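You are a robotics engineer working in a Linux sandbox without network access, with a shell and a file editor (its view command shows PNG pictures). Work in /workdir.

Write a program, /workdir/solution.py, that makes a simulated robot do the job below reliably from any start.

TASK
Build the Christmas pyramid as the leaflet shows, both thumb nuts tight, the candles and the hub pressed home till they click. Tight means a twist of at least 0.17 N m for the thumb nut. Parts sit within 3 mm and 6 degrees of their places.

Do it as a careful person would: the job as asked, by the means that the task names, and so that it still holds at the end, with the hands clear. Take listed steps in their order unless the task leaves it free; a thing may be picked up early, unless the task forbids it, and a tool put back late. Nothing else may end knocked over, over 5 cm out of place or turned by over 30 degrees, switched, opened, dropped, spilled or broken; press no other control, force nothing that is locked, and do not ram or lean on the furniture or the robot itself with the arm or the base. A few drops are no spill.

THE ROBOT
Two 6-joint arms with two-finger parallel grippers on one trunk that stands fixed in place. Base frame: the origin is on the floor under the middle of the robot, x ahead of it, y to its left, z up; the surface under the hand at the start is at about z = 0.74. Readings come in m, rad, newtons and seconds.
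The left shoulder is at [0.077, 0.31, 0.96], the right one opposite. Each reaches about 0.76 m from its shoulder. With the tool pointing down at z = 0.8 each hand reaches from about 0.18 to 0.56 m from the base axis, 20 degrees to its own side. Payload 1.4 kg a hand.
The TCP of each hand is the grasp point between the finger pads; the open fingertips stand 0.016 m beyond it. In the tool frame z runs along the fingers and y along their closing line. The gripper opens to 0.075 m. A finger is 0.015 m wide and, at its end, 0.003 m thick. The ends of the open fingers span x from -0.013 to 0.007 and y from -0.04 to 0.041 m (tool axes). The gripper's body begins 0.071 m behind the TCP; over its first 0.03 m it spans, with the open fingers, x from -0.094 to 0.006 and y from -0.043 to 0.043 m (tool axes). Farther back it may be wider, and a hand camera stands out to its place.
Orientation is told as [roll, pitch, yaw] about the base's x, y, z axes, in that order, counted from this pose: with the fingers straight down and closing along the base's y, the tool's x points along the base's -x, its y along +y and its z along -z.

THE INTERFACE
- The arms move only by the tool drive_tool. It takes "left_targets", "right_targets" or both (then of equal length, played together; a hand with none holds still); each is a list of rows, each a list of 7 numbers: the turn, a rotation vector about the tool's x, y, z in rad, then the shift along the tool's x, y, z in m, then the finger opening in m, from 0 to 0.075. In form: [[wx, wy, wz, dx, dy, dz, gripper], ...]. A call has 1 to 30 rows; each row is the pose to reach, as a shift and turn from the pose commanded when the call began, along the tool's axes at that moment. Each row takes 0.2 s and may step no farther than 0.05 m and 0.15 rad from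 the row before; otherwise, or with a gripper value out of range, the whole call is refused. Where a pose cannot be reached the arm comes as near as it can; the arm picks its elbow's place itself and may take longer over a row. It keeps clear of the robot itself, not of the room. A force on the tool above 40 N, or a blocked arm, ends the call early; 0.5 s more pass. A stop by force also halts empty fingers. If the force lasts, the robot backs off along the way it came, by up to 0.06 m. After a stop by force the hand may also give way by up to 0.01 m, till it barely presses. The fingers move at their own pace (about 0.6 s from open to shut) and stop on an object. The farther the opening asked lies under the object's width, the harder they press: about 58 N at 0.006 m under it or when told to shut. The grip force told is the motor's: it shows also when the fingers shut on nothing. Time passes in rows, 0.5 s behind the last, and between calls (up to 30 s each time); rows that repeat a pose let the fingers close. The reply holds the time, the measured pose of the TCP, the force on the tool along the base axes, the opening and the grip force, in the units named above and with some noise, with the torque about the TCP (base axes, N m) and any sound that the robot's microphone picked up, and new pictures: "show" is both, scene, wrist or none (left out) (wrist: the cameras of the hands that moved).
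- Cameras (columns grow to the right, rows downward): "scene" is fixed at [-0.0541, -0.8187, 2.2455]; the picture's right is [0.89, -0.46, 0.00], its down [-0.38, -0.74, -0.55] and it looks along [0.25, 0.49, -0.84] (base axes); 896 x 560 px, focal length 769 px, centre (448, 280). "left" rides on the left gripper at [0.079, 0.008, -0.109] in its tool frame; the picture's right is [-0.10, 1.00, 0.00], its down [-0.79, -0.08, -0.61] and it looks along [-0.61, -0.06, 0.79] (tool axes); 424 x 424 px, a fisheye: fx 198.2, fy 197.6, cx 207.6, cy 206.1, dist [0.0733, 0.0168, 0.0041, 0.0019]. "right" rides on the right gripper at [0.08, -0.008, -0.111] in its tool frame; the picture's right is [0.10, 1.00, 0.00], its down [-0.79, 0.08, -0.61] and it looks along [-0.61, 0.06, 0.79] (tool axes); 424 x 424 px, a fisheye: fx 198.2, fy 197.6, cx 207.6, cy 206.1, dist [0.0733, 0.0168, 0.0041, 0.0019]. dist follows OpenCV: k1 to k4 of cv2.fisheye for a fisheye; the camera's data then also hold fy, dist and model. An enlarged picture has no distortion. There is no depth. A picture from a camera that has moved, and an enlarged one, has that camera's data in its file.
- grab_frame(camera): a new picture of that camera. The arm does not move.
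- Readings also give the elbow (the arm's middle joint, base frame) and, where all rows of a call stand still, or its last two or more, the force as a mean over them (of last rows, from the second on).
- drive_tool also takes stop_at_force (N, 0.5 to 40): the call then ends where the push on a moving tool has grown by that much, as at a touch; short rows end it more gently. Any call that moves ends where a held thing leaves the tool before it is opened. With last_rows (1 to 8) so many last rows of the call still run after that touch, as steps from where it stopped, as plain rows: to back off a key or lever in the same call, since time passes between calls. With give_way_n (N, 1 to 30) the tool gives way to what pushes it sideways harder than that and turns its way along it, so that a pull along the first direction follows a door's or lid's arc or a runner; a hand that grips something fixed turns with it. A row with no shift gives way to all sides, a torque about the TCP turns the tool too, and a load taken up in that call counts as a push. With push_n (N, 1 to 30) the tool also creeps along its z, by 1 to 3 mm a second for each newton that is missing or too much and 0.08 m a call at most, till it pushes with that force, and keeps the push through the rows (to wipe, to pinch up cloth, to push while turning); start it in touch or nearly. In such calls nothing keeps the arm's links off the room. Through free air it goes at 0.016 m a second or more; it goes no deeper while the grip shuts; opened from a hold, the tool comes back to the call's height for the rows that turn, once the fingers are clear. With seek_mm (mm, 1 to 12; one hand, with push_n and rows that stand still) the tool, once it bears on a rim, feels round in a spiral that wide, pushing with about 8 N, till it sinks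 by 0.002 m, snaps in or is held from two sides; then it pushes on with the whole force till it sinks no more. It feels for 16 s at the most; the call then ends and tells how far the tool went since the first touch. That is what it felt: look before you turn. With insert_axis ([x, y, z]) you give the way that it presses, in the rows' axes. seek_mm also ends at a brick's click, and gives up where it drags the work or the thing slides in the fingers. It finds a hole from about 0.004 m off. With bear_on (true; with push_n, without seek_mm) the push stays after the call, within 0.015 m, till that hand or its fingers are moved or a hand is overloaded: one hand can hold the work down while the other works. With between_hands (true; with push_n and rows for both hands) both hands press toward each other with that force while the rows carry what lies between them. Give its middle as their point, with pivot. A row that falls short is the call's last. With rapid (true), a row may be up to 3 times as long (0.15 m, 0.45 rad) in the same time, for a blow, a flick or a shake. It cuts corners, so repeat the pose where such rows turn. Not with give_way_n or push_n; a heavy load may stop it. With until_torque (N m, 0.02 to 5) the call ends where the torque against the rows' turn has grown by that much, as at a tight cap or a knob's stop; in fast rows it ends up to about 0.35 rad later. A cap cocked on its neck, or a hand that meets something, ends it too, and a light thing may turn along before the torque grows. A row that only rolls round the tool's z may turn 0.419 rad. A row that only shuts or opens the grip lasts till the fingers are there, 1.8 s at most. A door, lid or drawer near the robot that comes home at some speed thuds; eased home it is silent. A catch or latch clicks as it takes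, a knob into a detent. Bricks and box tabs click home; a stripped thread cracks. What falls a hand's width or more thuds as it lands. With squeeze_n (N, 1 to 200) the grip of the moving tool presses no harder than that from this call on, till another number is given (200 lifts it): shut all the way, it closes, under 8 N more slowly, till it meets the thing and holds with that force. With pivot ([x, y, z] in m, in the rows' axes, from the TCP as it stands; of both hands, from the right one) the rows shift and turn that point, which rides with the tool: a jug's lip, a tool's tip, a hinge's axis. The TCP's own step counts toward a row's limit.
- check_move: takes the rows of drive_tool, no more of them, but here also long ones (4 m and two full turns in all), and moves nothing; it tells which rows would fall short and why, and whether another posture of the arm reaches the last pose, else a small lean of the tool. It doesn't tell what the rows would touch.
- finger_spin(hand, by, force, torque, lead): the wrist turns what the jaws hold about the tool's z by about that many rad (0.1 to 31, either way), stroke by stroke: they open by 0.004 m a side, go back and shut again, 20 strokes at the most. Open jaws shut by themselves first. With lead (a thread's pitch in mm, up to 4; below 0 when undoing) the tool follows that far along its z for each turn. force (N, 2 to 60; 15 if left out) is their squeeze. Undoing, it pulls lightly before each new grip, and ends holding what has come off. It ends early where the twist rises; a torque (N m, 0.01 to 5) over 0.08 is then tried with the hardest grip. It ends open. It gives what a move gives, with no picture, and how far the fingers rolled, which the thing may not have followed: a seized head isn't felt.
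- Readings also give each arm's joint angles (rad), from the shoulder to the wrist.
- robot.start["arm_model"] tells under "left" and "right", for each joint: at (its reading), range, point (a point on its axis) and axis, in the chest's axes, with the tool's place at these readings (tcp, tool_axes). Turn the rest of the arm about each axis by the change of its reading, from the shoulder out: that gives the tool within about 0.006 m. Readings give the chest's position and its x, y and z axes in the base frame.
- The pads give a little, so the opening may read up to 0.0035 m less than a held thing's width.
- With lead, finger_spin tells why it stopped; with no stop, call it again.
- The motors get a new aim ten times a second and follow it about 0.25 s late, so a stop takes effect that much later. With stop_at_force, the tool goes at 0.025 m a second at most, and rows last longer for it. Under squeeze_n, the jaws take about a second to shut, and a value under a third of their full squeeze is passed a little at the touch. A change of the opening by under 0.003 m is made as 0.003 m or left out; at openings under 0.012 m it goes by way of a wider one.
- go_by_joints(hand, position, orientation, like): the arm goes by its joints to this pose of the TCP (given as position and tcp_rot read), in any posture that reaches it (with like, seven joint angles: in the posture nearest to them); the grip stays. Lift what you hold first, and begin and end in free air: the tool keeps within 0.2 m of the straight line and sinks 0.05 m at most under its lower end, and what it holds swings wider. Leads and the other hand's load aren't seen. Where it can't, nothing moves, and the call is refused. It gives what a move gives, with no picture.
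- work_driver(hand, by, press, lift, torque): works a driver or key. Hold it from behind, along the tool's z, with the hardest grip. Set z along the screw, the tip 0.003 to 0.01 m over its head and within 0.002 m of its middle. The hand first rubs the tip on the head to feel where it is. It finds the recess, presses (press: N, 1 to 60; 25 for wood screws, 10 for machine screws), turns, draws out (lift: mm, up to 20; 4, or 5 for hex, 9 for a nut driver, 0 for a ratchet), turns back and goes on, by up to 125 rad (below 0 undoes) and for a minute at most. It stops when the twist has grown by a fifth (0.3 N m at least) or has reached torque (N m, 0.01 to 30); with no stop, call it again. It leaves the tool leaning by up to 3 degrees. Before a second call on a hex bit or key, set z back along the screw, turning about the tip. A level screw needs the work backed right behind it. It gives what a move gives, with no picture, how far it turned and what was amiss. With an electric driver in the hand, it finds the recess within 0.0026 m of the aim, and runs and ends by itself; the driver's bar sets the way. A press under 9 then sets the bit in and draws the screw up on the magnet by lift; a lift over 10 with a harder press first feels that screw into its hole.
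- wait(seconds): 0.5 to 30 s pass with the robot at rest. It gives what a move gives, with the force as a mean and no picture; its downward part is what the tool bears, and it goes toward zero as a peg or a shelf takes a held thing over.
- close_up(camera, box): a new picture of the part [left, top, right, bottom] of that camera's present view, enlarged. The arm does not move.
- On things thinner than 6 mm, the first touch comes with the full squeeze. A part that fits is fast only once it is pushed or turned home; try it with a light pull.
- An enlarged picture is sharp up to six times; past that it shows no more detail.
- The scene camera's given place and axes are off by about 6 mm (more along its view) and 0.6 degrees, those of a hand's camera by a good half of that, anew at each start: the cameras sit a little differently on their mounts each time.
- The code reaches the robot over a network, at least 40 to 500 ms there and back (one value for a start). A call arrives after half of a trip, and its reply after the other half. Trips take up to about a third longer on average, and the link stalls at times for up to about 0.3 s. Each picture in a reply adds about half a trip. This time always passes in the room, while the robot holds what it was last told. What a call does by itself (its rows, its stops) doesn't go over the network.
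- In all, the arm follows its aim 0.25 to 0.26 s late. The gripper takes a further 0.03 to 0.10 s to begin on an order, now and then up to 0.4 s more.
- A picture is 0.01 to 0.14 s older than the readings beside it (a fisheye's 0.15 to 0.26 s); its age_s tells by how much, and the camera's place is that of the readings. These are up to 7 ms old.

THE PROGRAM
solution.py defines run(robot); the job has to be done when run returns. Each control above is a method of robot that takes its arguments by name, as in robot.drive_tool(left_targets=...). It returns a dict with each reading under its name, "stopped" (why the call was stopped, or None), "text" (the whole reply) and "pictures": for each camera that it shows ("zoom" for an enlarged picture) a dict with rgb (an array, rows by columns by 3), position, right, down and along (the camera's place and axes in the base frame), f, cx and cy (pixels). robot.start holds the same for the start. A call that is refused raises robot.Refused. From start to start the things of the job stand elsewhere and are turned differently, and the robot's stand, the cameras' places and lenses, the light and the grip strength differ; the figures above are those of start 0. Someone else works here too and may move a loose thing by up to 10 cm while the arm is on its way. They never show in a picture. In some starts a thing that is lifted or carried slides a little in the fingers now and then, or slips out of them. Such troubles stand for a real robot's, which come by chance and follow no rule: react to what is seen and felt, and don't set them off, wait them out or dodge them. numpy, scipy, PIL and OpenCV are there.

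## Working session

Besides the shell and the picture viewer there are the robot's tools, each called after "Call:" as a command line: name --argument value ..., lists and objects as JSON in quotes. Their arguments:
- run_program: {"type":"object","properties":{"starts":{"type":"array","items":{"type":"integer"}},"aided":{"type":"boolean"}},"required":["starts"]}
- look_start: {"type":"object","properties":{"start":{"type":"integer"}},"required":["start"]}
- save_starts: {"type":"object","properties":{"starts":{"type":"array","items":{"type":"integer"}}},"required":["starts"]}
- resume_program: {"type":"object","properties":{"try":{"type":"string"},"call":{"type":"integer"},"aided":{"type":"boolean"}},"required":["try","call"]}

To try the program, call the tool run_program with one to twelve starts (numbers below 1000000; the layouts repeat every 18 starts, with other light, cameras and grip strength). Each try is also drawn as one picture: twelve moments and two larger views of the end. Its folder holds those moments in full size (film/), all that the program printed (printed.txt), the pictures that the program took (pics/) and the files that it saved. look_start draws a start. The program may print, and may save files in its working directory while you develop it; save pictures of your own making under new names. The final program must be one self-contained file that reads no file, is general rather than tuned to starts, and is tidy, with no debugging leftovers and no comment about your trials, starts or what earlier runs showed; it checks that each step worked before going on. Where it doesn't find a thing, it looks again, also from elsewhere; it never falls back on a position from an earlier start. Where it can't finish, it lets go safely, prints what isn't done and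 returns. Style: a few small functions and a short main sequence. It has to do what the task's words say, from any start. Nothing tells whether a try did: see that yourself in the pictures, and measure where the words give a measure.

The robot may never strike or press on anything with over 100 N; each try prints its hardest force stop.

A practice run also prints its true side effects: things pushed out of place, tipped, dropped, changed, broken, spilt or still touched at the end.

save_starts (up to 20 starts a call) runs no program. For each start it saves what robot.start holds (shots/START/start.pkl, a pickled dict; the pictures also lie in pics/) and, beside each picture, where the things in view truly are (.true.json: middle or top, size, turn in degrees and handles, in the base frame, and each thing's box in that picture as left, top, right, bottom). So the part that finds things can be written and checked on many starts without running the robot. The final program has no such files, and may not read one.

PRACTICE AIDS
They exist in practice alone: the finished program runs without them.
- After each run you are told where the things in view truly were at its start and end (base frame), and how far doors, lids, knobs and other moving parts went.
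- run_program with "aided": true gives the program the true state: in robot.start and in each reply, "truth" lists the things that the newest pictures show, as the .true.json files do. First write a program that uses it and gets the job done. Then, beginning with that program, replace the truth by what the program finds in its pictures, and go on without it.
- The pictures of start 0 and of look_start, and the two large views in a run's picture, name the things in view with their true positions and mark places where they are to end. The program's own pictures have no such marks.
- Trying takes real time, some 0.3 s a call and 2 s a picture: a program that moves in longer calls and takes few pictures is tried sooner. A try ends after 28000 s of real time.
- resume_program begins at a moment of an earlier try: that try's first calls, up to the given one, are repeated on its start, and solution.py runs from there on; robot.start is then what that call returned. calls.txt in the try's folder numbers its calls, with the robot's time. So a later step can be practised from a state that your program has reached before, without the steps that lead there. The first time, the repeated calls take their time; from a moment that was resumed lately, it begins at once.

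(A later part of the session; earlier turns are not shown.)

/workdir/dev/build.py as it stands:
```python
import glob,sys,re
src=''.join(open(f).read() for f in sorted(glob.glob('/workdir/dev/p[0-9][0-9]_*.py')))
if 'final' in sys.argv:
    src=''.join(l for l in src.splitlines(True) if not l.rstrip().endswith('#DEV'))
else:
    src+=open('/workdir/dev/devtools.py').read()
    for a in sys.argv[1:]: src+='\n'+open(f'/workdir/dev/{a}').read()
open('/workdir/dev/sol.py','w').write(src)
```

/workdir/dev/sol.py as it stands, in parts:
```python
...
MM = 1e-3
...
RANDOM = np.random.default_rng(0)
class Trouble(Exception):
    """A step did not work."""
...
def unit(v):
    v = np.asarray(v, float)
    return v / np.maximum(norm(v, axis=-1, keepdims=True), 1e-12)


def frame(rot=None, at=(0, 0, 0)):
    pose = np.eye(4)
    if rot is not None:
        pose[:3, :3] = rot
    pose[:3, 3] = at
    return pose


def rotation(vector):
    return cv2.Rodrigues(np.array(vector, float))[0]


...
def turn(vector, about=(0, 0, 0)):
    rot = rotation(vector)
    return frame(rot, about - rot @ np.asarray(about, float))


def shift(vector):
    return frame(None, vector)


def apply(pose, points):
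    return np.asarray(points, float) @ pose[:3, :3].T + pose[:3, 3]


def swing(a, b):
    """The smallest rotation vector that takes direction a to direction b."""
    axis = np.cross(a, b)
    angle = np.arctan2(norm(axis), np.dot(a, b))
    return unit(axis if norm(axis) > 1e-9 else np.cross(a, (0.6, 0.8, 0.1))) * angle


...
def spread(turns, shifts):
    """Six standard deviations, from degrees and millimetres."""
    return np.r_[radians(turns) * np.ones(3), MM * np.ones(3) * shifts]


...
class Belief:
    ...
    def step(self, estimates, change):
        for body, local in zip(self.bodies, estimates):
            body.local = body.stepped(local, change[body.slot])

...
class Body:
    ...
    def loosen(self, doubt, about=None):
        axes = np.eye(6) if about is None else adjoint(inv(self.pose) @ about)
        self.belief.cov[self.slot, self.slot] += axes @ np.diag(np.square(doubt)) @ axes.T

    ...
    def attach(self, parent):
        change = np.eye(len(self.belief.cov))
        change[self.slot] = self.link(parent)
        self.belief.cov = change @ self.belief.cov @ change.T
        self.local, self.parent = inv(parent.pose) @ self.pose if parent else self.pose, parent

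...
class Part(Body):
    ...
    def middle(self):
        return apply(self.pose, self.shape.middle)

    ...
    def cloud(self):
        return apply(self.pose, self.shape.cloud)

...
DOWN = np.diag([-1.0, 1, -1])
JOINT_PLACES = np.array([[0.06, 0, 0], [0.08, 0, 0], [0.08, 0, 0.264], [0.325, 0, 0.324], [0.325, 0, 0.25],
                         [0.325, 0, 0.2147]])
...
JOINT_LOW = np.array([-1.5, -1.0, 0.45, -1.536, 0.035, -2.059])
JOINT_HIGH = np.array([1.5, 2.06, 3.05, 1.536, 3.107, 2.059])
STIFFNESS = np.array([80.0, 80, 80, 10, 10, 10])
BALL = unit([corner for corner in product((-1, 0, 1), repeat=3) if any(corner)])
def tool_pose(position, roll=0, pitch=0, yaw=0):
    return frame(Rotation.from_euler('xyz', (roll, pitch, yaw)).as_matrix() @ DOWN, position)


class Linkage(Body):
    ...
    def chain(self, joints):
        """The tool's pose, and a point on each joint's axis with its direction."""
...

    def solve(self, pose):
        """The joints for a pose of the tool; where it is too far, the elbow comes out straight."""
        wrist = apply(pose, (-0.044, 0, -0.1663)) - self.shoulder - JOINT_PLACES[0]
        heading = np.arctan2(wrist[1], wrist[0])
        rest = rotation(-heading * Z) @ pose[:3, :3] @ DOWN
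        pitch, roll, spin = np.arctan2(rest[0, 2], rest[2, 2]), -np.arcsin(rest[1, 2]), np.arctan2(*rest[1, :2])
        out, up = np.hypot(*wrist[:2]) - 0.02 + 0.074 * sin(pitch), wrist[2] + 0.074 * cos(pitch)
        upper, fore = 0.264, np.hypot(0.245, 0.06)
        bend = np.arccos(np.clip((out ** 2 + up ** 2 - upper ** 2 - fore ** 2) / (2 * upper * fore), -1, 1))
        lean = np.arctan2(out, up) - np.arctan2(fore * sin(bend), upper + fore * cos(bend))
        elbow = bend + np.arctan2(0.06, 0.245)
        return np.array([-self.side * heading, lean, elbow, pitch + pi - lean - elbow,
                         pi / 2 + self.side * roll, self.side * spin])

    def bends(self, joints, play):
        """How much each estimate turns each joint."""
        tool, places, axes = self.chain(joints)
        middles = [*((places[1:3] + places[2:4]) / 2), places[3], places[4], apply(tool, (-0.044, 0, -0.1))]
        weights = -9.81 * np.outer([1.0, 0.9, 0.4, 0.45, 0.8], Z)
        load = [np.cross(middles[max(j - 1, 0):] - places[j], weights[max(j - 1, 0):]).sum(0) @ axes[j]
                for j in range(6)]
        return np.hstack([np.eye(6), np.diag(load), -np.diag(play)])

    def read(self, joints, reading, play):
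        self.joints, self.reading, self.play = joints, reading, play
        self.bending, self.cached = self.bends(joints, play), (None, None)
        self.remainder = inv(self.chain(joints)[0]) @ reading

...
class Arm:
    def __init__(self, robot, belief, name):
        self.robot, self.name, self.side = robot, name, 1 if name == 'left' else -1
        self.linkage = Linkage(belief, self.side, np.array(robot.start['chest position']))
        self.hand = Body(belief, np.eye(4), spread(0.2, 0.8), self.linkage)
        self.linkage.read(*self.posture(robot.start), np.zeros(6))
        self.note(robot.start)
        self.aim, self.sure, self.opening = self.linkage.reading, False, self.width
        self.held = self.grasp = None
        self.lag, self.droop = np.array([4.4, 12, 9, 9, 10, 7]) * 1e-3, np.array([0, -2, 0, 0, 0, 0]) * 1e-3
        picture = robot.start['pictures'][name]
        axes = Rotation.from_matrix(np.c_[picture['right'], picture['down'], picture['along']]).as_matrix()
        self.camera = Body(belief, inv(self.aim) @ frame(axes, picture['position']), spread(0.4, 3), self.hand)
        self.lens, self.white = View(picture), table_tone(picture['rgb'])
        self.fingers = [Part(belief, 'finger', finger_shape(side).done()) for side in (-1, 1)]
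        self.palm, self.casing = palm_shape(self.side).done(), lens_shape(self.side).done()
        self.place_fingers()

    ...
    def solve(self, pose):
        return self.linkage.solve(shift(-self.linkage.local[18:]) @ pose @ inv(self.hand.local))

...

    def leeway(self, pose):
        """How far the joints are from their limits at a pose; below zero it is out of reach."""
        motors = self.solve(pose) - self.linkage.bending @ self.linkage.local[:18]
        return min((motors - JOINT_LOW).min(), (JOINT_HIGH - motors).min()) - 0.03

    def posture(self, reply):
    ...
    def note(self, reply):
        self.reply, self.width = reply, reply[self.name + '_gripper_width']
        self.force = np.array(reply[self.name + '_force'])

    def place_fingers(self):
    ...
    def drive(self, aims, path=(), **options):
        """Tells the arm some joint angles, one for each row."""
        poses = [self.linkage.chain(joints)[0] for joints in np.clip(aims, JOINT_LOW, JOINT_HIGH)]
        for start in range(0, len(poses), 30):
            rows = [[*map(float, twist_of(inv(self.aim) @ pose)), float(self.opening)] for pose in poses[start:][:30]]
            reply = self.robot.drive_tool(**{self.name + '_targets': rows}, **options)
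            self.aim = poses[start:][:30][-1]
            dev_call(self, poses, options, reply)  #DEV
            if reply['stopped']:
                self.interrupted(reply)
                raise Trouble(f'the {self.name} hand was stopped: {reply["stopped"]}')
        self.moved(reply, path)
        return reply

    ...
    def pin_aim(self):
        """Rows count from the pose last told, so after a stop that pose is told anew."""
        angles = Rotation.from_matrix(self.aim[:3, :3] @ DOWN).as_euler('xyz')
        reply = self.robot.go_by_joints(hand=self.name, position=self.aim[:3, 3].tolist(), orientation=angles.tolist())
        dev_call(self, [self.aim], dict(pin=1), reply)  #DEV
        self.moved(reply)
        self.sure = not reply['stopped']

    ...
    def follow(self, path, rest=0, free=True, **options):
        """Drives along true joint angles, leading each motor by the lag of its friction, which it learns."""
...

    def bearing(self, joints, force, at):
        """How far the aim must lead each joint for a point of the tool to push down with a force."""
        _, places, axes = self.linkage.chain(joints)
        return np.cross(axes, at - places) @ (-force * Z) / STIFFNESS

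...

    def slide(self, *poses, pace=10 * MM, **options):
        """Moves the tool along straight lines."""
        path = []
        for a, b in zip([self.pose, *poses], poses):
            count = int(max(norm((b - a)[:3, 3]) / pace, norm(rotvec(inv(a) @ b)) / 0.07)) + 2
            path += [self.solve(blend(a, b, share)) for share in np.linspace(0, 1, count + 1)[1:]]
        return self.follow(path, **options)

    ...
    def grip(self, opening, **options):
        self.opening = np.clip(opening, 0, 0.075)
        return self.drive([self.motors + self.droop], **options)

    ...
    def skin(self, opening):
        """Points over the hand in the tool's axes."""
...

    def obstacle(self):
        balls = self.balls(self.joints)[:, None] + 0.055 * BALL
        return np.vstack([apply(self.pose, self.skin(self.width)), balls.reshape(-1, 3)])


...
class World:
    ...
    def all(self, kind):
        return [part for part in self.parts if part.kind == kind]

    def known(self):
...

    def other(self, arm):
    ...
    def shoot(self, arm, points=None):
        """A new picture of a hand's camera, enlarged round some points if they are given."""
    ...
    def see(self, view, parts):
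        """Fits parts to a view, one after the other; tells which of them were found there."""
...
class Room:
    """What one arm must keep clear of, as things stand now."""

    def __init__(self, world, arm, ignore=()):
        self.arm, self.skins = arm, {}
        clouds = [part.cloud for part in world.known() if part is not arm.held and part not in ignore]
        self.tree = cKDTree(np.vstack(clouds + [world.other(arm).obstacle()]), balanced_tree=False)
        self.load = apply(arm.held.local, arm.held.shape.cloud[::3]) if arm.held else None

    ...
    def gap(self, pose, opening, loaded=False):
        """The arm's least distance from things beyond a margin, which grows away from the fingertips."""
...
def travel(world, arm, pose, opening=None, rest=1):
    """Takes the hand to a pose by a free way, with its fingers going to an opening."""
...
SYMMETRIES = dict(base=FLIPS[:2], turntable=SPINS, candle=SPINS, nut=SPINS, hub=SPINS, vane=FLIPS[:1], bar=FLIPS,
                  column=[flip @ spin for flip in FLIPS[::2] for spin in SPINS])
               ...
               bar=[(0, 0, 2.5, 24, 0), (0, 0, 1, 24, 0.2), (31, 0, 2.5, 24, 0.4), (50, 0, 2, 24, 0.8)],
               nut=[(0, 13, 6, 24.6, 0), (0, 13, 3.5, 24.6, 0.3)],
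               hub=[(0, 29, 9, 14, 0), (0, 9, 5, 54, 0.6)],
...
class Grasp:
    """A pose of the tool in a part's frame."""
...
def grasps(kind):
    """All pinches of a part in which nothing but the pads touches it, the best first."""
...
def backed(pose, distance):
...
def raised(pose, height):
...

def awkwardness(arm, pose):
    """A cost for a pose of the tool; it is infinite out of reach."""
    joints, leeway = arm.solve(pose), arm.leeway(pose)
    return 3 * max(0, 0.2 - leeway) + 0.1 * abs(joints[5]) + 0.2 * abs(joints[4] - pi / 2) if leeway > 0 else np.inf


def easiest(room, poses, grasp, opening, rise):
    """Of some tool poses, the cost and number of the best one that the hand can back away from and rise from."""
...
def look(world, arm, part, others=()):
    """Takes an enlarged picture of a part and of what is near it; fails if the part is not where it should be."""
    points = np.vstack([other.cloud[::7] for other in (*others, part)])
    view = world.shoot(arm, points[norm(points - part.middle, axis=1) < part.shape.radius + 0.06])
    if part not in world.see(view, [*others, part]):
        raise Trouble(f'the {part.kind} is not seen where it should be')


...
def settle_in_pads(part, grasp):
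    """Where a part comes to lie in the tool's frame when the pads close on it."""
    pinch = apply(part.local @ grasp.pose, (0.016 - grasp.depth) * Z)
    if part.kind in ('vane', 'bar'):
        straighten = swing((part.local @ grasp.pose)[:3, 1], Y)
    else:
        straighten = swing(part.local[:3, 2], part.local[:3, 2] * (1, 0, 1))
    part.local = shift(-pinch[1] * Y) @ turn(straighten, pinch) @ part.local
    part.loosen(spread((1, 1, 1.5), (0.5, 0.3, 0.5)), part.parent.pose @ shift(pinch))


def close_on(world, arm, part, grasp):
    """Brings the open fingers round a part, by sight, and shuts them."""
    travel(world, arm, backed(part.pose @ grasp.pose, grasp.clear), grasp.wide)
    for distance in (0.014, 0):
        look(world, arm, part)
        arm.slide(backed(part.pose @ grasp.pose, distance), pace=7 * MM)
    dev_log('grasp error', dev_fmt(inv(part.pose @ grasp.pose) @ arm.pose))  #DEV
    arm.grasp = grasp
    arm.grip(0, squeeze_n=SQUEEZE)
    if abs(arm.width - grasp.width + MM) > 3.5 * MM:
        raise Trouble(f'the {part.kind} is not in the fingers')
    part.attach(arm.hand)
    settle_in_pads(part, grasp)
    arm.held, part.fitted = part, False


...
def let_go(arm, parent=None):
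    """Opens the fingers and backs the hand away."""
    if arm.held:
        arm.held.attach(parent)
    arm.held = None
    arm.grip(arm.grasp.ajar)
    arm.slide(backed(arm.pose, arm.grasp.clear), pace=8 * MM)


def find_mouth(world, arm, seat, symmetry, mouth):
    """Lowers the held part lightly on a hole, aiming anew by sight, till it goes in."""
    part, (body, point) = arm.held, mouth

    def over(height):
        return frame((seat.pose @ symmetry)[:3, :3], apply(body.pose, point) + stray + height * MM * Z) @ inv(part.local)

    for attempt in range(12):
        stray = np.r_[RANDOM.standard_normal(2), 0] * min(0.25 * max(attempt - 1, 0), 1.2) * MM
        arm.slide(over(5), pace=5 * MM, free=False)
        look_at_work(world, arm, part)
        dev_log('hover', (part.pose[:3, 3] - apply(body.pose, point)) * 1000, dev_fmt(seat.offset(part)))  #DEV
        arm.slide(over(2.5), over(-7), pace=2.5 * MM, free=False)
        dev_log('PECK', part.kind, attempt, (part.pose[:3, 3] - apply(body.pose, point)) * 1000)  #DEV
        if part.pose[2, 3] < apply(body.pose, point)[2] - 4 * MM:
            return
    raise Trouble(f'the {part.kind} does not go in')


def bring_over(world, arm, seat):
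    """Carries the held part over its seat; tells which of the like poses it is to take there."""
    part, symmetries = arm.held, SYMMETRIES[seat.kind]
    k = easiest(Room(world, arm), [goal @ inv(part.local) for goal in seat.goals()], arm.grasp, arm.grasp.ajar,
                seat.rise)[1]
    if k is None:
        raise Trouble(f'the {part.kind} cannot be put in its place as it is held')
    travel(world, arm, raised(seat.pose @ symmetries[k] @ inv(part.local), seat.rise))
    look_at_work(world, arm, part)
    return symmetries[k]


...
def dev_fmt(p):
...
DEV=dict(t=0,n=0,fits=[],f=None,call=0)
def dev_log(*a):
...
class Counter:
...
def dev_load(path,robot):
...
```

Call:
resume_program --try "016_start3" --call 258

```text
start 3: the program ran to its end; ended at 552 s after 18 calls; force stops 0; side effects: pyramid nut0 is still touched; picture: runs/018_start3/film.png
truly, at the start (base frame, m): pyramid base middle [0.418, 0.012, 0.802], turned -91.0 degrees; turntable middle [0.535, 0.305, 0.813], turned -90.0 degrees; column middle [0.497, 0.2, 0.789], turned -90.0 degrees; column middle [0.563, 0.2, 0.789], turned -90.0 degrees; cross bar middle [0.331, 0.363, 0.761], turned -76.0 degrees; vane middle [0.338, -0.137, 0.762], turned -112.0 degrees; vane middle [0.334, -0.273, 0.762], turned -96.0 degrees; vane middle [0.412, -0.178, 0.762], turned -96.0 degrees; vane middle [0.402, -0.28, 0.762], turned -96.0 degrees; vane middle [0.48, -0.185, 0.762], turned -96.0 degrees; vane middle [0.47, -0.287, 0.762], turned -96.0 degrees; thumb nut middle [0.541, -0.148, 0.768], turned -141.0 degrees; battery candle middle [0.425, 0.3, 0.776], turned -90.0 degrees; thumb nut middle [0.586, -0.209, 0.768], turned -104.0 degrees; battery candle middle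 [0.425, 0.22, 0.776], turned -90.0 degrees; vane hub middle [0.573, -0.314, 0.781], turned -110.0 degrees
truly, at the end (base frame, m): pyramid base middle [0.443, -0.016, 0.802], turned -137.0 degrees; turntable middle [0.443, -0.015, 0.825], turned -166.0 degrees; column middle [0.398, -0.058, 0.799], turned -145.0 degrees; column middle [0.488, 0.026, 0.799], turned -144.0 degrees; cross bar middle [0.443, -0.016, 0.847], turned -137.0 degrees; vane middle [0.338, -0.137, 0.762], turned -112.0 degrees; vane middle [0.334, -0.273, 0.762], turned -96.0 degrees; vane middle [0.412, -0.178, 0.762], turned -96.0 degrees; vane middle [0.402, -0.28, 0.762], turned -96.0 degrees; vane middle [0.48, -0.185, 0.762], turned -96.0 degrees; vane middle [0.47, -0.287, 0.762], turned -96.0 degrees; thumb nut middle [0.398, -0.058, 0.864], turned -179.0 degrees; battery candle middle [0.486, -0.061, 0.791], turned -62.0 degrees; thumb nut middle [0.586, -0.209, 0.768], turned -104.0 degrees; battery candle middle [0.401, 0.03, 0.791], turned 97.0 degrees; vane hub middle [0.573, -0.314, 0.781], turned -110.0 degrees
```

```bash
cd /workdir/runs/018_start3; grep -E "TW|heard|SAVED" dev.log | cut -c1-140
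```

```text
541 SAVED call 263 gripped
544 TW 0.12 j6 0.100 lead 0.015 base 0.000 [0.1, -0.02, 0.12] [-3.1, -5.0, 15.5] 46.9 False (-2.9 0.6 2.2 mm | -0.3 -0.2 5.5 deg)
545 TW 0.24 j6 0.200 lead 0.029 base 0.000 [-0.02, 0.14, 0.18] [-4.3, -3.8, 15.8] 47.0 False (-3.8 1.0 2.1 mm | -0.2 -0.2 11.4 deg)
546 TW 0.36 j6 0.308 lead 0.034 base -0.014 [-0.24, 0.36, 0.22] [-2.2, -2.6, 15.9] 46.7 False (-2.1 0.6 -0.4 mm | 0.2 0.3 18.1 deg)
547 TW 0.48 j6 0.413 lead 0.039 base -0.014 [-0.06, 0.14, 0.27] [-3.6, -3.7, 17.2] 46.8 False (-2.0 0.5 0.3 mm | 0.0 0.3 24.6 deg)
548 TW 0.60 j6 0.520 lead 0.043 base -0.014 [-0.06, 0.37, 0.3] [-1.7, -2.0, 17.1] 46.8 False (-2.4 1.1 0.6 mm | -0.0 0.4 31.0 deg)
548 TW 0.72 j6 0.634 lead 0.040 base -0.169 [0.0, 0.02, 0.29] [-4.9, -5.4, 16.5] 47.4 False (-1.5 1.3 -0.6 mm | -0.3 0.7 38.2 deg)
550 TW 0.84 j6 0.743 lead 0.041 base -0.169 [-0.09, 0.14, 0.27] [-4.4, -4.4, 16.7] 46.8 False (-0.7 2.2 -0.1 mm | -0.5 0.9 45.1 deg)
551 TW 0.96 j6 0.857 lead 0.036 base -0.169 [0.03, 0.26, 0.24] [-2.9, -2.9, 17.4] 47.1 False (1.0 3.8 0.5 mm | -0.5 0.9 52.4 deg)
552 TW 1.08 j6 0.959 lead 0.043 base -0.489 [0.14, 0.03, 0.27] [-5.0, -4.5, 17.3] 47.3 False (0.4 4.2 -0.1 mm | -0.6 1.2 58.7 deg)
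```

```bash
cd /workdir/dev
python3 - <<'E'
s=open('p06_arm.py').read()
a=s.index("    def solve(self, pose):\n        \"\"\"The joints");b=s.index("    def bends(")
s=s[:a]+'''    def solve(self, poses):
        """The joints for poses of the tool; where one is too far, the elbow comes out straight."""
        x, y, z = ((poses @ (-0.044, 0, -0.1663, 1))[..., :3] - self.shoulder - JOINT_PLACES[0]).T
        heading, (ahead, left, top) = np.arctan2(y, x), (poses[..., :3, :3] @ DOWN).T.swapaxes(0, 1)
        ahead, left = cos(heading) * ahead + sin(heading) * left, cos(heading) * left - sin(heading) * ahead
        pitch, roll, spin = np.arctan2(ahead[2], top[2]), -np.arcsin(left[2].clip(-1, 1)), np.arctan2(*left[:2])
        out, up = np.hypot(x, y) - 0.02 + 0.074 * sin(pitch), z + 0.074 * cos(pitch)
        upper, fore = 0.264, np.hypot(0.245, 0.06)
        bend = np.arccos(np.clip((out ** 2 + up ** 2 - upper ** 2 - fore ** 2) / (2 * upper * fore), -1, 1))
        lean = np.arctan2(out, up) - np.arctan2(fore * sin(bend), upper + fore * cos(bend))
        elbow = bend + np.arctan2(0.06, 0.245)
        return np.array([-self.side * heading, lean, elbow, pitch + pi - lean - elbow,
                         pi / 2 + self.side * roll, self.side * spin]).T

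'''+s[b:]
s=s.replace('''    def leeway(self, pose):
        """How far the joints are from their limits at a pose; below zero it is out of reach."""
        motors = self.solve(pose) - self.linkage.bending @ self.linkage.local[:18]
        return min((motors - JOINT_LOW).min(), (JOINT_HIGH - motors).min()) - 0.03
''','''    def awkwardness(self, poses):
        """A cost for poses of the tool, which grows near the joints' limits and as the elbow gets straight."""
        motors = self.solve(poses) - self.linkage.bending @ self.linkage.local[:18]
        leeway = np.minimum(motors - JOINT_LOW, JOINT_HIGH - motors).min(-1)
        cost = (3 * np.maximum(0.23 - leeway, 0) + 1.2 * np.maximum(1.45 - motors[..., 2], 0)
                + 0.1 * np.abs(motors[..., 5]) + 0.2 * np.abs(motors[..., 4] - pi / 2))
        return np.where(leeway > 0.03, cost, np.inf)
''')
a=s.index("    def bearing(self");b=s.index("    def slide(self")
s=s[:a]+'''    def bear(self, force, at):
        """Pushes straight down with a point of the tool, by leading each joint as far as its softness asks."""
        _, places, axes = self.linkage.chain(self.joints)
        lead = np.cross(axes, at - places) @ (-force * Z) / STIFFNESS
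        start, end = self.linkage.solve(self.aim), self.motors + self.droop + lead + np.clip(lead, -self.lag, self.lag)
        self.drive([*np.linspace(start, end, int(np.abs(end - start).max() / 0.035) + 3)[1:], end])

'''+s[b:]
s=s.replace("""        self.force = np.array(reply[self.name + '_force'])
""","""        self.torque = reply[self.name + '_wrist_torque'][2]
        self.clicked |= 'snap' in reply['text'] or 'click' in reply['text']
""").replace("        self.note(robot.start)\n","        self.clicked = False\n        self.note(robot.start)\n").replace("self.reply, self.width = reply, reply[","self.width = reply[")
s=s.replace("""    def obstacle(self):
        balls = self.balls(self.joints)[:, None] + 0.055 * BALL
        return np.vstack([apply(self.pose, self.skin(self.width)), balls.reshape(-1, 3)])""","""    def obstacle(self, pose):
        balls = self.balls(self.solve(pose))[:, None] + 0.055 * BALL
        return np.vstack([apply(pose, self.skin(self.width)), balls.reshape(-1, 3)])""")
s=s.replace("            self.aim = poses[start:][:30][-1]\n","            self.aim = poses[start:][:30][-1]\n            self.note(reply)\n")
open('p06_arm.py','w').write(s)
s=open('p07_world.py').read()
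s=s.replace('''    def __init__(self, world, arm, ignore=()):
        self.arm, self.skins = arm, {}
        clouds = [part.cloud for part in world.known() if part is not arm.held and part not in ignore]
        self.tree = cKDTree(np.vstack(clouds + [world.other(arm).obstacle()]), balanced_tree=False)
''','''    def __init__(self, world, arm, other_poses=None):
        self.arm, self.skins, other = arm, {}, world.other(arm)
        clouds = [part.cloud for part in world.known() if part is not arm.held]
        clouds += [other.obstacle(pose) for pose in ([other.pose] if other_poses is None else other_poses)]
        self.tree = cKDTree(np.vstack(clouds), balanced_tree=False)
''')
s+='''

def park(world, arm):
    pose = tool_pose((0.26, 0.42 * arm.side, 0.99), yaw=0.5 * arm.side)
    if norm(arm.pose[:3, 3] - pose[:3, 3]) > 0.03:
        travel(world, arm, pose)
'''
open('p07_world.py','w').write(s)

s=open('p09_plan.py').read()
a=s.index("def awkwardness");
s=s[:a]+'''def easiest(room, poses, opening, clear, rise):
    """Of some tool poses, the cost and number of the best one that the hand can back away from and rise from."""
    poses = np.array(poses)
    ways = np.array([poses, raised(poses, rise), backed(poses, 0.015), backed(poses, clear)])
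    costs = np.max([room.arm.awkwardness(way) for way in ways], axis=0)
    for k in np.argsort(costs)[:np.isfinite(costs).sum()]:
        if all(room.gap(pose, opening) > 0 for pose in ways[:, k]):
            return costs[k], k
    return np.inf, None


def pick_cost(room, part, grasp):
    """The cost of taking a part from where it lies, and the grasp turned as suits best."""
    turned = [grasp.turned(symmetry) for symmetry in SYMMETRIES[part.kind]]
    cost, k = easiest(room, [part.pose @ option.pose for option in turned], grasp.wide, grasp.clear, 0.03)
    return cost, turned[k or 0]


def put_cost(room, step, grasp):
    """The cost of putting a part held so in a seat, and its best pose there on the host."""
    goals = step.goals()
    cost, k = easiest(room, step.host.pose @ goals @ grasp.pose, grasp.ajar, grasp.clear, step.rise)
    return cost + grasp.cost, goals[k or 0]


def plan_pick(world, part, step):
    """The arm and grasp for a part: best of all one that also serves to put it in its seat."""
    best = np.inf, None, None
    for arm in sorted(world.arms, key=lambda arm: -arm.side * part.middle[1]):
        room = Room(world, arm, [])
        for grasp in grasps(part.kind):
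            if grasp.cost < best[0]:
                cost, turned = pick_cost(room, part, grasp)
                if cost + grasp.cost < best[0]:
                    cost += min(put_cost(room, step, turned)[0], 10 + grasp.cost)
                    best = min(best, (cost, arm, turned), key=lambda option: option[0])
    if best[1] is None:
        raise Trouble(f'no hand can take the {part.kind} where it lies')
    dev_log('plan', part.kind, best[1].name, '%.2f' % best[0], dev_fmt(best[2].pose))  #DEV
    return best[1:]
'''
s=s.replace("nut=[(0, 13, 6, 24.6, 0), (0, 13, 3.5, 24.6, 0.3)]","nut=[(0, 13, 5, 24.6, 0), (0, 13, 3.5, 24.6, 0.3)]")
open('p09_plan.py','w').write(s)
E
cat > p10_work.py <<'E'


# ---------------------------------------------------------------- picking and putting

class Step:
    """A step of the leaflet: the seats of one kind of part on its host, and how deep their holes are (mm)."""

    def __init__(self, world, kind, host, seats, depth, push=0, spindle=None):
        self.parts, self.kind, self.host, self.seats = world.all(kind), kind, host, seats
        self.depth, self.push, self.spindle = depth * MM, push, spindle
        self.rise = self.depth + (0.044 if spindle else 0.016)

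    def goals(self):
        """Every pose on the host that the next part may take."""
        taken = [part.local[:3, 3] for part in self.parts if part.fitted]
        return np.array([seat @ symmetry for seat in self.seats for symmetry in SYMMETRIES[self.kind]
                         if all(norm(seat[:3, 3] - place) > 9 * MM for place in taken)])

    def mouths(self, goal):
        """Where the part's origin is when it meets each of its holes or pins, as points on some body."""
        return [(self.spindle, 0.139 * Z)] * bool(self.spindle) + [(self.host, goal[:3, 3] + self.depth * Z)]


def look(world, arm, part, others=()):
    """Takes an enlarged picture of a part and of what is near it; fails if the part is not where it should be."""
    points = np.vstack([other.cloud[::7] for other in (*others, part)])
    view = world.shoot(arm, points[norm(points - part.middle, axis=1) < part.shape.radius + 0.06])
    if part not in world.see(view, [*others, part]):
        raise Trouble(f'the {part.kind} is not seen where it should be')


def look_at_work(world, arm, part):
    look(world, arm, part, [other for other in world.parts if other.fitted and other is not part])


def settle_in_pads(part, grasp):
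    """Where a part comes to lie in the tool's frame when the pads close on it."""
    pinch = apply(part.local @ grasp.pose, (0.016 - grasp.depth) * Z)
    if part.kind in ('vane', 'bar'):
        straighten = swing((part.local @ grasp.pose)[:3, 1], Y)
    else:
        straighten = swing(part.local[:3, 2], part.local[:3, 2] * (1, 0, 1))
    part.local = shift(-pinch[1] * Y) @ turn(straighten, pinch) @ part.local
    part.loosen(spread((1, 1, 1.5), (0.5, 0.3, 0.5)), part.parent.pose @ shift(pinch))


def close_on(world, arm, part, grasp, squeeze=40):
    """Brings the open fingers round a part, by sight, and shuts them."""
    arm.grasp = grasp
    travel(world, arm, backed(part.pose @ grasp.pose, grasp.clear), grasp.wide)
    for distance in (0.014, 0):
        look(world, arm, part)
        arm.slide(backed(part.pose @ grasp.pose, distance), pace=7 * MM)
    dev_log('grasp error', dev_fmt(inv(part.pose @ grasp.pose) @ arm.pose))  #DEV
    arm.grip(0, squeeze_n=squeeze)
    if abs(arm.width - grasp.width + MM) > 3.5 * MM:
        raise Trouble(f'the {part.kind} is not in the fingers')


def take(arm, part):
    part.attach(arm.hand)
    settle_in_pads(part, arm.grasp)
    arm.held, arm.clicked, part.fitted = part, False, False


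def pick(world, arm, part, grasp):
    park(world, world.other(arm))
    close_on(world, arm, part, grasp)
    take(arm, part)
    arm.slide(raised(arm.pose, 0.03), pace=7 * MM)
    look(world, arm, part)
    dev_log('in hand', dev_fmt(part.local @ grasp.pose))  #DEV


def let_go(arm, parent=None):
    """Opens the fingers and backs the hand away."""
    if arm.held:
        arm.held.attach(parent)
    arm.held = None
    arm.grip(arm.grasp.ajar)
    arm.slide(backed(arm.pose, arm.grasp.clear), pace=8 * MM)


def as_held(arm):
    grasp = arm.grasp
    return Grasp(grasp.kind, inv(arm.held.local), grasp.width, grasp.depth, grasp.cost)


def find_mouth(world, arm, attitude, body, point):
    """Lowers the held part lightly on a hole, aiming anew by sight, till it goes in."""
    part = arm.held

    def over(height):
        return frame(attitude()[:3, :3], apply(body.pose, point) + stray + height * MM * Z) @ inv(part.local)

    def sunk():
        return (apply(body.pose, point)[2] - part.pose[2, 3]) / MM

    for attempt in range(12):
        stray = np.r_[RANDOM.standard_normal(2), 0] * min(0.25 * max(attempt - 1, 0), 1.2) * MM
        arm.slide(over(5), pace=5 * MM, free=False)
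        look_at_work(world, arm, part)
        dev_log('hover', (part.pose[:3, 3] - apply(body.pose, point)) * 1000)  #DEV
        arm.slide(over(2.5), over(-8), pace=2.6 * MM, free=False)
        dev_log('PECK', part.kind, attempt, (part.pose[:3, 3] - apply(body.pose, point)) * 1000)  #DEV
        if 1 < sunk() < 5:
            arm.bear(3, part.pose[:3, 3])
            look_at_work(world, arm, part)
            dev_log('  nudged', (part.pose[:3, 3] - apply(body.pose, point)) * 1000)  #DEV
        if sunk() > 4:
            return
    raise Trouble(f'the {part.kind} does not go in')


def put(world, arm, step):
    part, (cost, goal) = arm.held, put_cost(Room(world, arm), step, as_held(arm))
    if cost == np.inf:
        raise Trouble(f'the {part.kind} cannot be put in its place as it is held')

    def seated():
        return step.host.pose @ goal

    travel(world, arm, raised(seated() @ inv(part.local), step.rise))
    look_at_work(world, arm, part)
    for body, point in step.mouths(goal):
        find_mouth(world, arm, seated, body, point)
    for height in (0.012, -0.002):
        if (part.pose - seated())[2, 3] > max(height + 3 * MM, MM):
            arm.slide(raised(seated() @ inv(part.local), height), pace=6 * MM, free=False)
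            look_at_work(world, arm, part)
            dev_log('lowered', dev_fmt(inv(seated()) @ part.pose))  #DEV
    for force in (0.7 * step.push, step.push):
        if force and not arm.clicked:
            arm.bear(force, part.pose[:3, 3])
            arm.bear(0, part.pose[:3, 3])
    let_go(arm, step.host)
    part.loosen(spread(1, (0.5, 0.5, 1)))
    part.fitted = True
    look_at_work(world, arm, part)
    dev_log('LEFT', part.kind, dev_fmt(inv(seated()) @ part.pose), arm.clicked)  #DEV


# ---------------------------------------------------------------- the nuts

def spin_poses(arm, nut):
    """Tool poses straight over a nut, in the order of the longest stroke that the arm can make there."""
    heading = np.arctan2(*(nut.middle - arm.linkage.shoulder)[1::-1])
    poses = np.array([tool_pose(apply(nut.pose, 0.0245 * Z), yaw=yaw) for yaw in heading + np.arange(2.2, -2.2, -0.14)])
    gaps = np.flatnonzero(np.r_[True, arm.awkwardness(poses) == np.inf, True])
    longest = np.diff(gaps).argmax()
    return poses[gaps[longest]:gaps[longest + 1] - 1]


def hold_base(world, arm, nut):
    """Presses the base down with the shut fingers, far from a nut and clear of the hand that turns it."""
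    base, poses = world.base, []
    for angle, lean, stray, yaw in product(radians((120, 135, 150, -120, -135, -150)), radians((15, 30, 45)),
                                           radians((-50, 0, 50)), radians(range(0, 360, 30))):
        outward = rotation(angle * Z) @ unit((nut.middle - base.middle) * (1, 1, 0))
        tilt = rotation(lean * np.cross(Z, rotation(stray * Z) @ outward))
        spot = base.pose[:3, 3] + 0.063 * outward + 0.023 * Z
        poses.append(backed(frame(tilt @ rotation(yaw * Z) @ DOWN, spot), 0.016))
    k = easiest(Room(world, arm, spin_poses(world.other(arm), nut)[::3]), poses, 0, 0.04, 0.01)[1]
    if k is None:
        raise Trouble('the base cannot be held')
    park(world, world.other(arm))
    spot = inv(base.pose) @ poses[k]
    travel(world, arm, backed(poses[k], 0.04), 0)
    look_at_work(world, arm, base)
    arm.slide(base.pose @ spot, raised(base.pose @ spot, -0.007), pace=6 * MM, free=False)
    arm.bear(10, apply(arm.pose, 0.016 * Z))


def stroke(world, arm, nut, squeeze):
    """Winds the open hand back round a nut and grips it; tells the joints for the stroke that is to follow."""
    arm.follow(arm.solve(spin_poses(arm, nut)[::-1])[np.r_[0, 0, 0:len(spin_poses(arm, nut))]]) if False else None
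E
python3 - <<'E'
s=open('/workdir/dev/p10_work.py').read();s=s[:s.index("def stroke(")]
s+='''def grip_nut(world, arm, nut, squeeze):
    """Winds the open hand back round a nut and grips it; tells the joints for the stroke that is to follow."""
    poses = spin_poses(arm, nut)
    now = np.argmax([np.trace(inv(pose) @ arm.pose) for pose in poses])
    arm.follow(arm.solve(poses[now::-1]))
    look_at_work(world, arm, nut)
    poses = spin_poses(arm, nut)
    arm.slide(poses[0], free=False)
    arm.grip(0, squeeze_n=squeeze)
    if abs(arm.width - 0.024) > 3 * MM:
        raise Trouble('the nut is not in the fingers')
    return arm.solve(raised(poses[1:], -1.5 * MM))


def run_down(world, arm, nut):
    """Turns a nut till it meets the bar; tells the twist that the wrist reads while it runs freely."""
    twists = [0.08]
    for _ in range(24):
        path = grip_nut(world, arm, nut, 20)
        try:
            arm.follow(path, free=False, until_torque=0.1)
            twists.append(arm.torque)
        except Trouble:
            arm.pin_aim()
            return np.median(twists)
        finally:
            arm.grip(arm.grasp.wide)
            dev_log('STROKE', len(path), np.array(twists), dev_fmt(nut.local))  #DEV
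    raise Trouble('the nut does not run down')


def tighten(world, arm, nut, idle):
    twists = [0, 0]
    for joints in grip_nut(world, arm, nut, 50):
        arm.follow([(arm.joints + joints) / 2, joints], free=False)
        twists.append(arm.torque - idle)
        dev_log('TW', '%.2f' % twists[-1], arm.lead * 1000, dev_fmt(world.base.pose))  #DEV
        if min(twists[-2:]) > TWIST:
            return
    raise Trouble('the nut does not get tight')


def screw_on(world, nut):
    arm = world.left if nut.middle[1] > world.base.middle[1] else world.right
    holder, arm.grasp = world.other(arm), grasps('nut')[0]
    hold_base(world, holder, nut)
    travel(world, arm, raised(spin_poses(arm, nut)[0], 0.025), arm.grasp.wide)
    look_at_work(world, arm, nut)
    arm.slide(spin_poses(arm, nut)[0], pace=6 * MM)
    tighten(world, arm, nut, run_down(world, arm, nut))
    let_go(arm)
    holder.bear(0, holder.pose[:3, 3])
    holder.slide(backed(holder.pose, 0.04), free=False)
'''
s=s.replace("def spin_poses","TWIST = 0.25\n\n\ndef spin_poses")
open('/workdir/dev/p10_work.py','w').write(s)
E
cat > x4.py <<'E'
SURVEY=[((.36,.25,.99),0,-20,0),((.33,.25,.98),0,0,-60),((.38,.08,.99),0,-25,-35),((.50,.22,.98),15,-30,-20),((.36,.3,.98),-10,-5,45)]
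def survey(w,arm):
    s=arm.side
    for k,(p,r,pi_,y) in enumerate(SURVEY):
        travel(w,arm,tool_pose(np.array(p)*(1,s,1),radians(r*s),radians(pi_),radians(y*s)),.075 if k==0 else .02)
        w.see(w.shoot(arm),w.known()[:3]+arm.fingers+w.known()[3:])
        if k<2: w.see(w.shoot(arm,np.vstack([apply(f.pose,[[0,0,.016],[0,0,-.02]]) for f in arm.fingers])),arm.fingers)
    park(w,arm)
def make_steps(w):
    base,tt,hub=w.base,w.all('turntable')[0],w.all('hub')[0];at=lambda *p: shift(np.array(p)*MM)
    return [Step(w,'turntable',base,[at(0,0,18)],10),Step(w,'candle',base,[at(0,y,18.5) for y in(62,-62)],10.2,30),
      Step(w,'column',base,[at(x,0,58.6) for x in(62,-62)],108.4),Step(w,'bar',base,[at(0,0,106.6)],22.4,spindle=tt),
      Step(w,'nut',base,[at(x,0,117.6) for x in(62,-62)],6.4),Step(w,'hub',tt,[at(0,0,122)],12,30),
      Step(w,'vane',hub,[turn(Z*k*pi/3)@at(19,0,17.2) for k in range(6)],11)]
def run(robot): pass
E
cat > x6.py <<'E'
exec(open('/workdir/dev/x4.py').read().split('def run')[0])
def run(robot):
    global TWIST
    w=dev_load('/workdir/runs/016_start3/w0258.pkl',Counter(robot));arm=w.right;part=[p for p in w.all('nut') if p.fitted][0]
    for a in w.arms: a.clicked=False
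    TWIST=1.2
    let_go(arm);screw_on(w,part)
E
python3 build.py x6.py && cp sol.py ../solution.py; export PYTHONPATH=$PYTHONPATH:/workdir/dev; cd /tmp; python3 - <<'E'
from sol import *
w=dev_load('/workdir/runs/016_start3/w0258.pkl',None);part=[p for p in w.all('nut') if p.fitted][0]
print(len(spin_poses(w.right,part)),w.right.solve(spin_poses(w.right,part))[[0,-1]],w.right.solve(w.right.pose),w.right.motors)
import sol
def stop(*a): print(a[2:] and dev_fmt(a[2]),time.time()-t); raise SystemExit
sol.park=lambda *a:0;sol.travel=stop;t=time.time();hold_base(w,w.left,part)
E
```

```text
30 [[ 0.73  0.57  1.51  1.06  1.57 -1.88]
 [ 0.53  0.55  1.54  1.05  1.57  1.98]] [0.52 0.61 1.45 1.08 1.57 1.64] [0.52 0.62 1.44 1.07 1.56 1.58]
(371.4 85.7 802.9 mm | 0.0 137.8 -26.5 deg) 0.1793529987335205
```

```bash
cd /workdir; ls dev; wc -l dev/p*.py dev/devtools.py
```

```text
__pycache__
build.py
devtools.py
dims.py
kin.py
meas.py
old_p9.py
old_vision.py
p01_maths.py
p02_shapes.py
p03_parts.py
p04_filter.py
p05_vision.py
p06_arm.py
p07_world.py
p09_plan.py
p10_work.py
pshapes.py
refit.py
sol.py
x1.py
x2.py
x3.py
x4.py
x5.py
x6.py
   95 dev/p01_maths.py
  115 dev/p02_shapes.py
   88 dev/p03_parts.py
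  109 dev/p04_filter.py
  177 dev/p05_vision.py
  263 dev/p06_arm.py
  126 dev/p07_world.py
   97 dev/p09_plan.py
  229 dev/p10_work.py
   43 dev/pshapes.py
   84 dev/devtools.py
 1426 total
```

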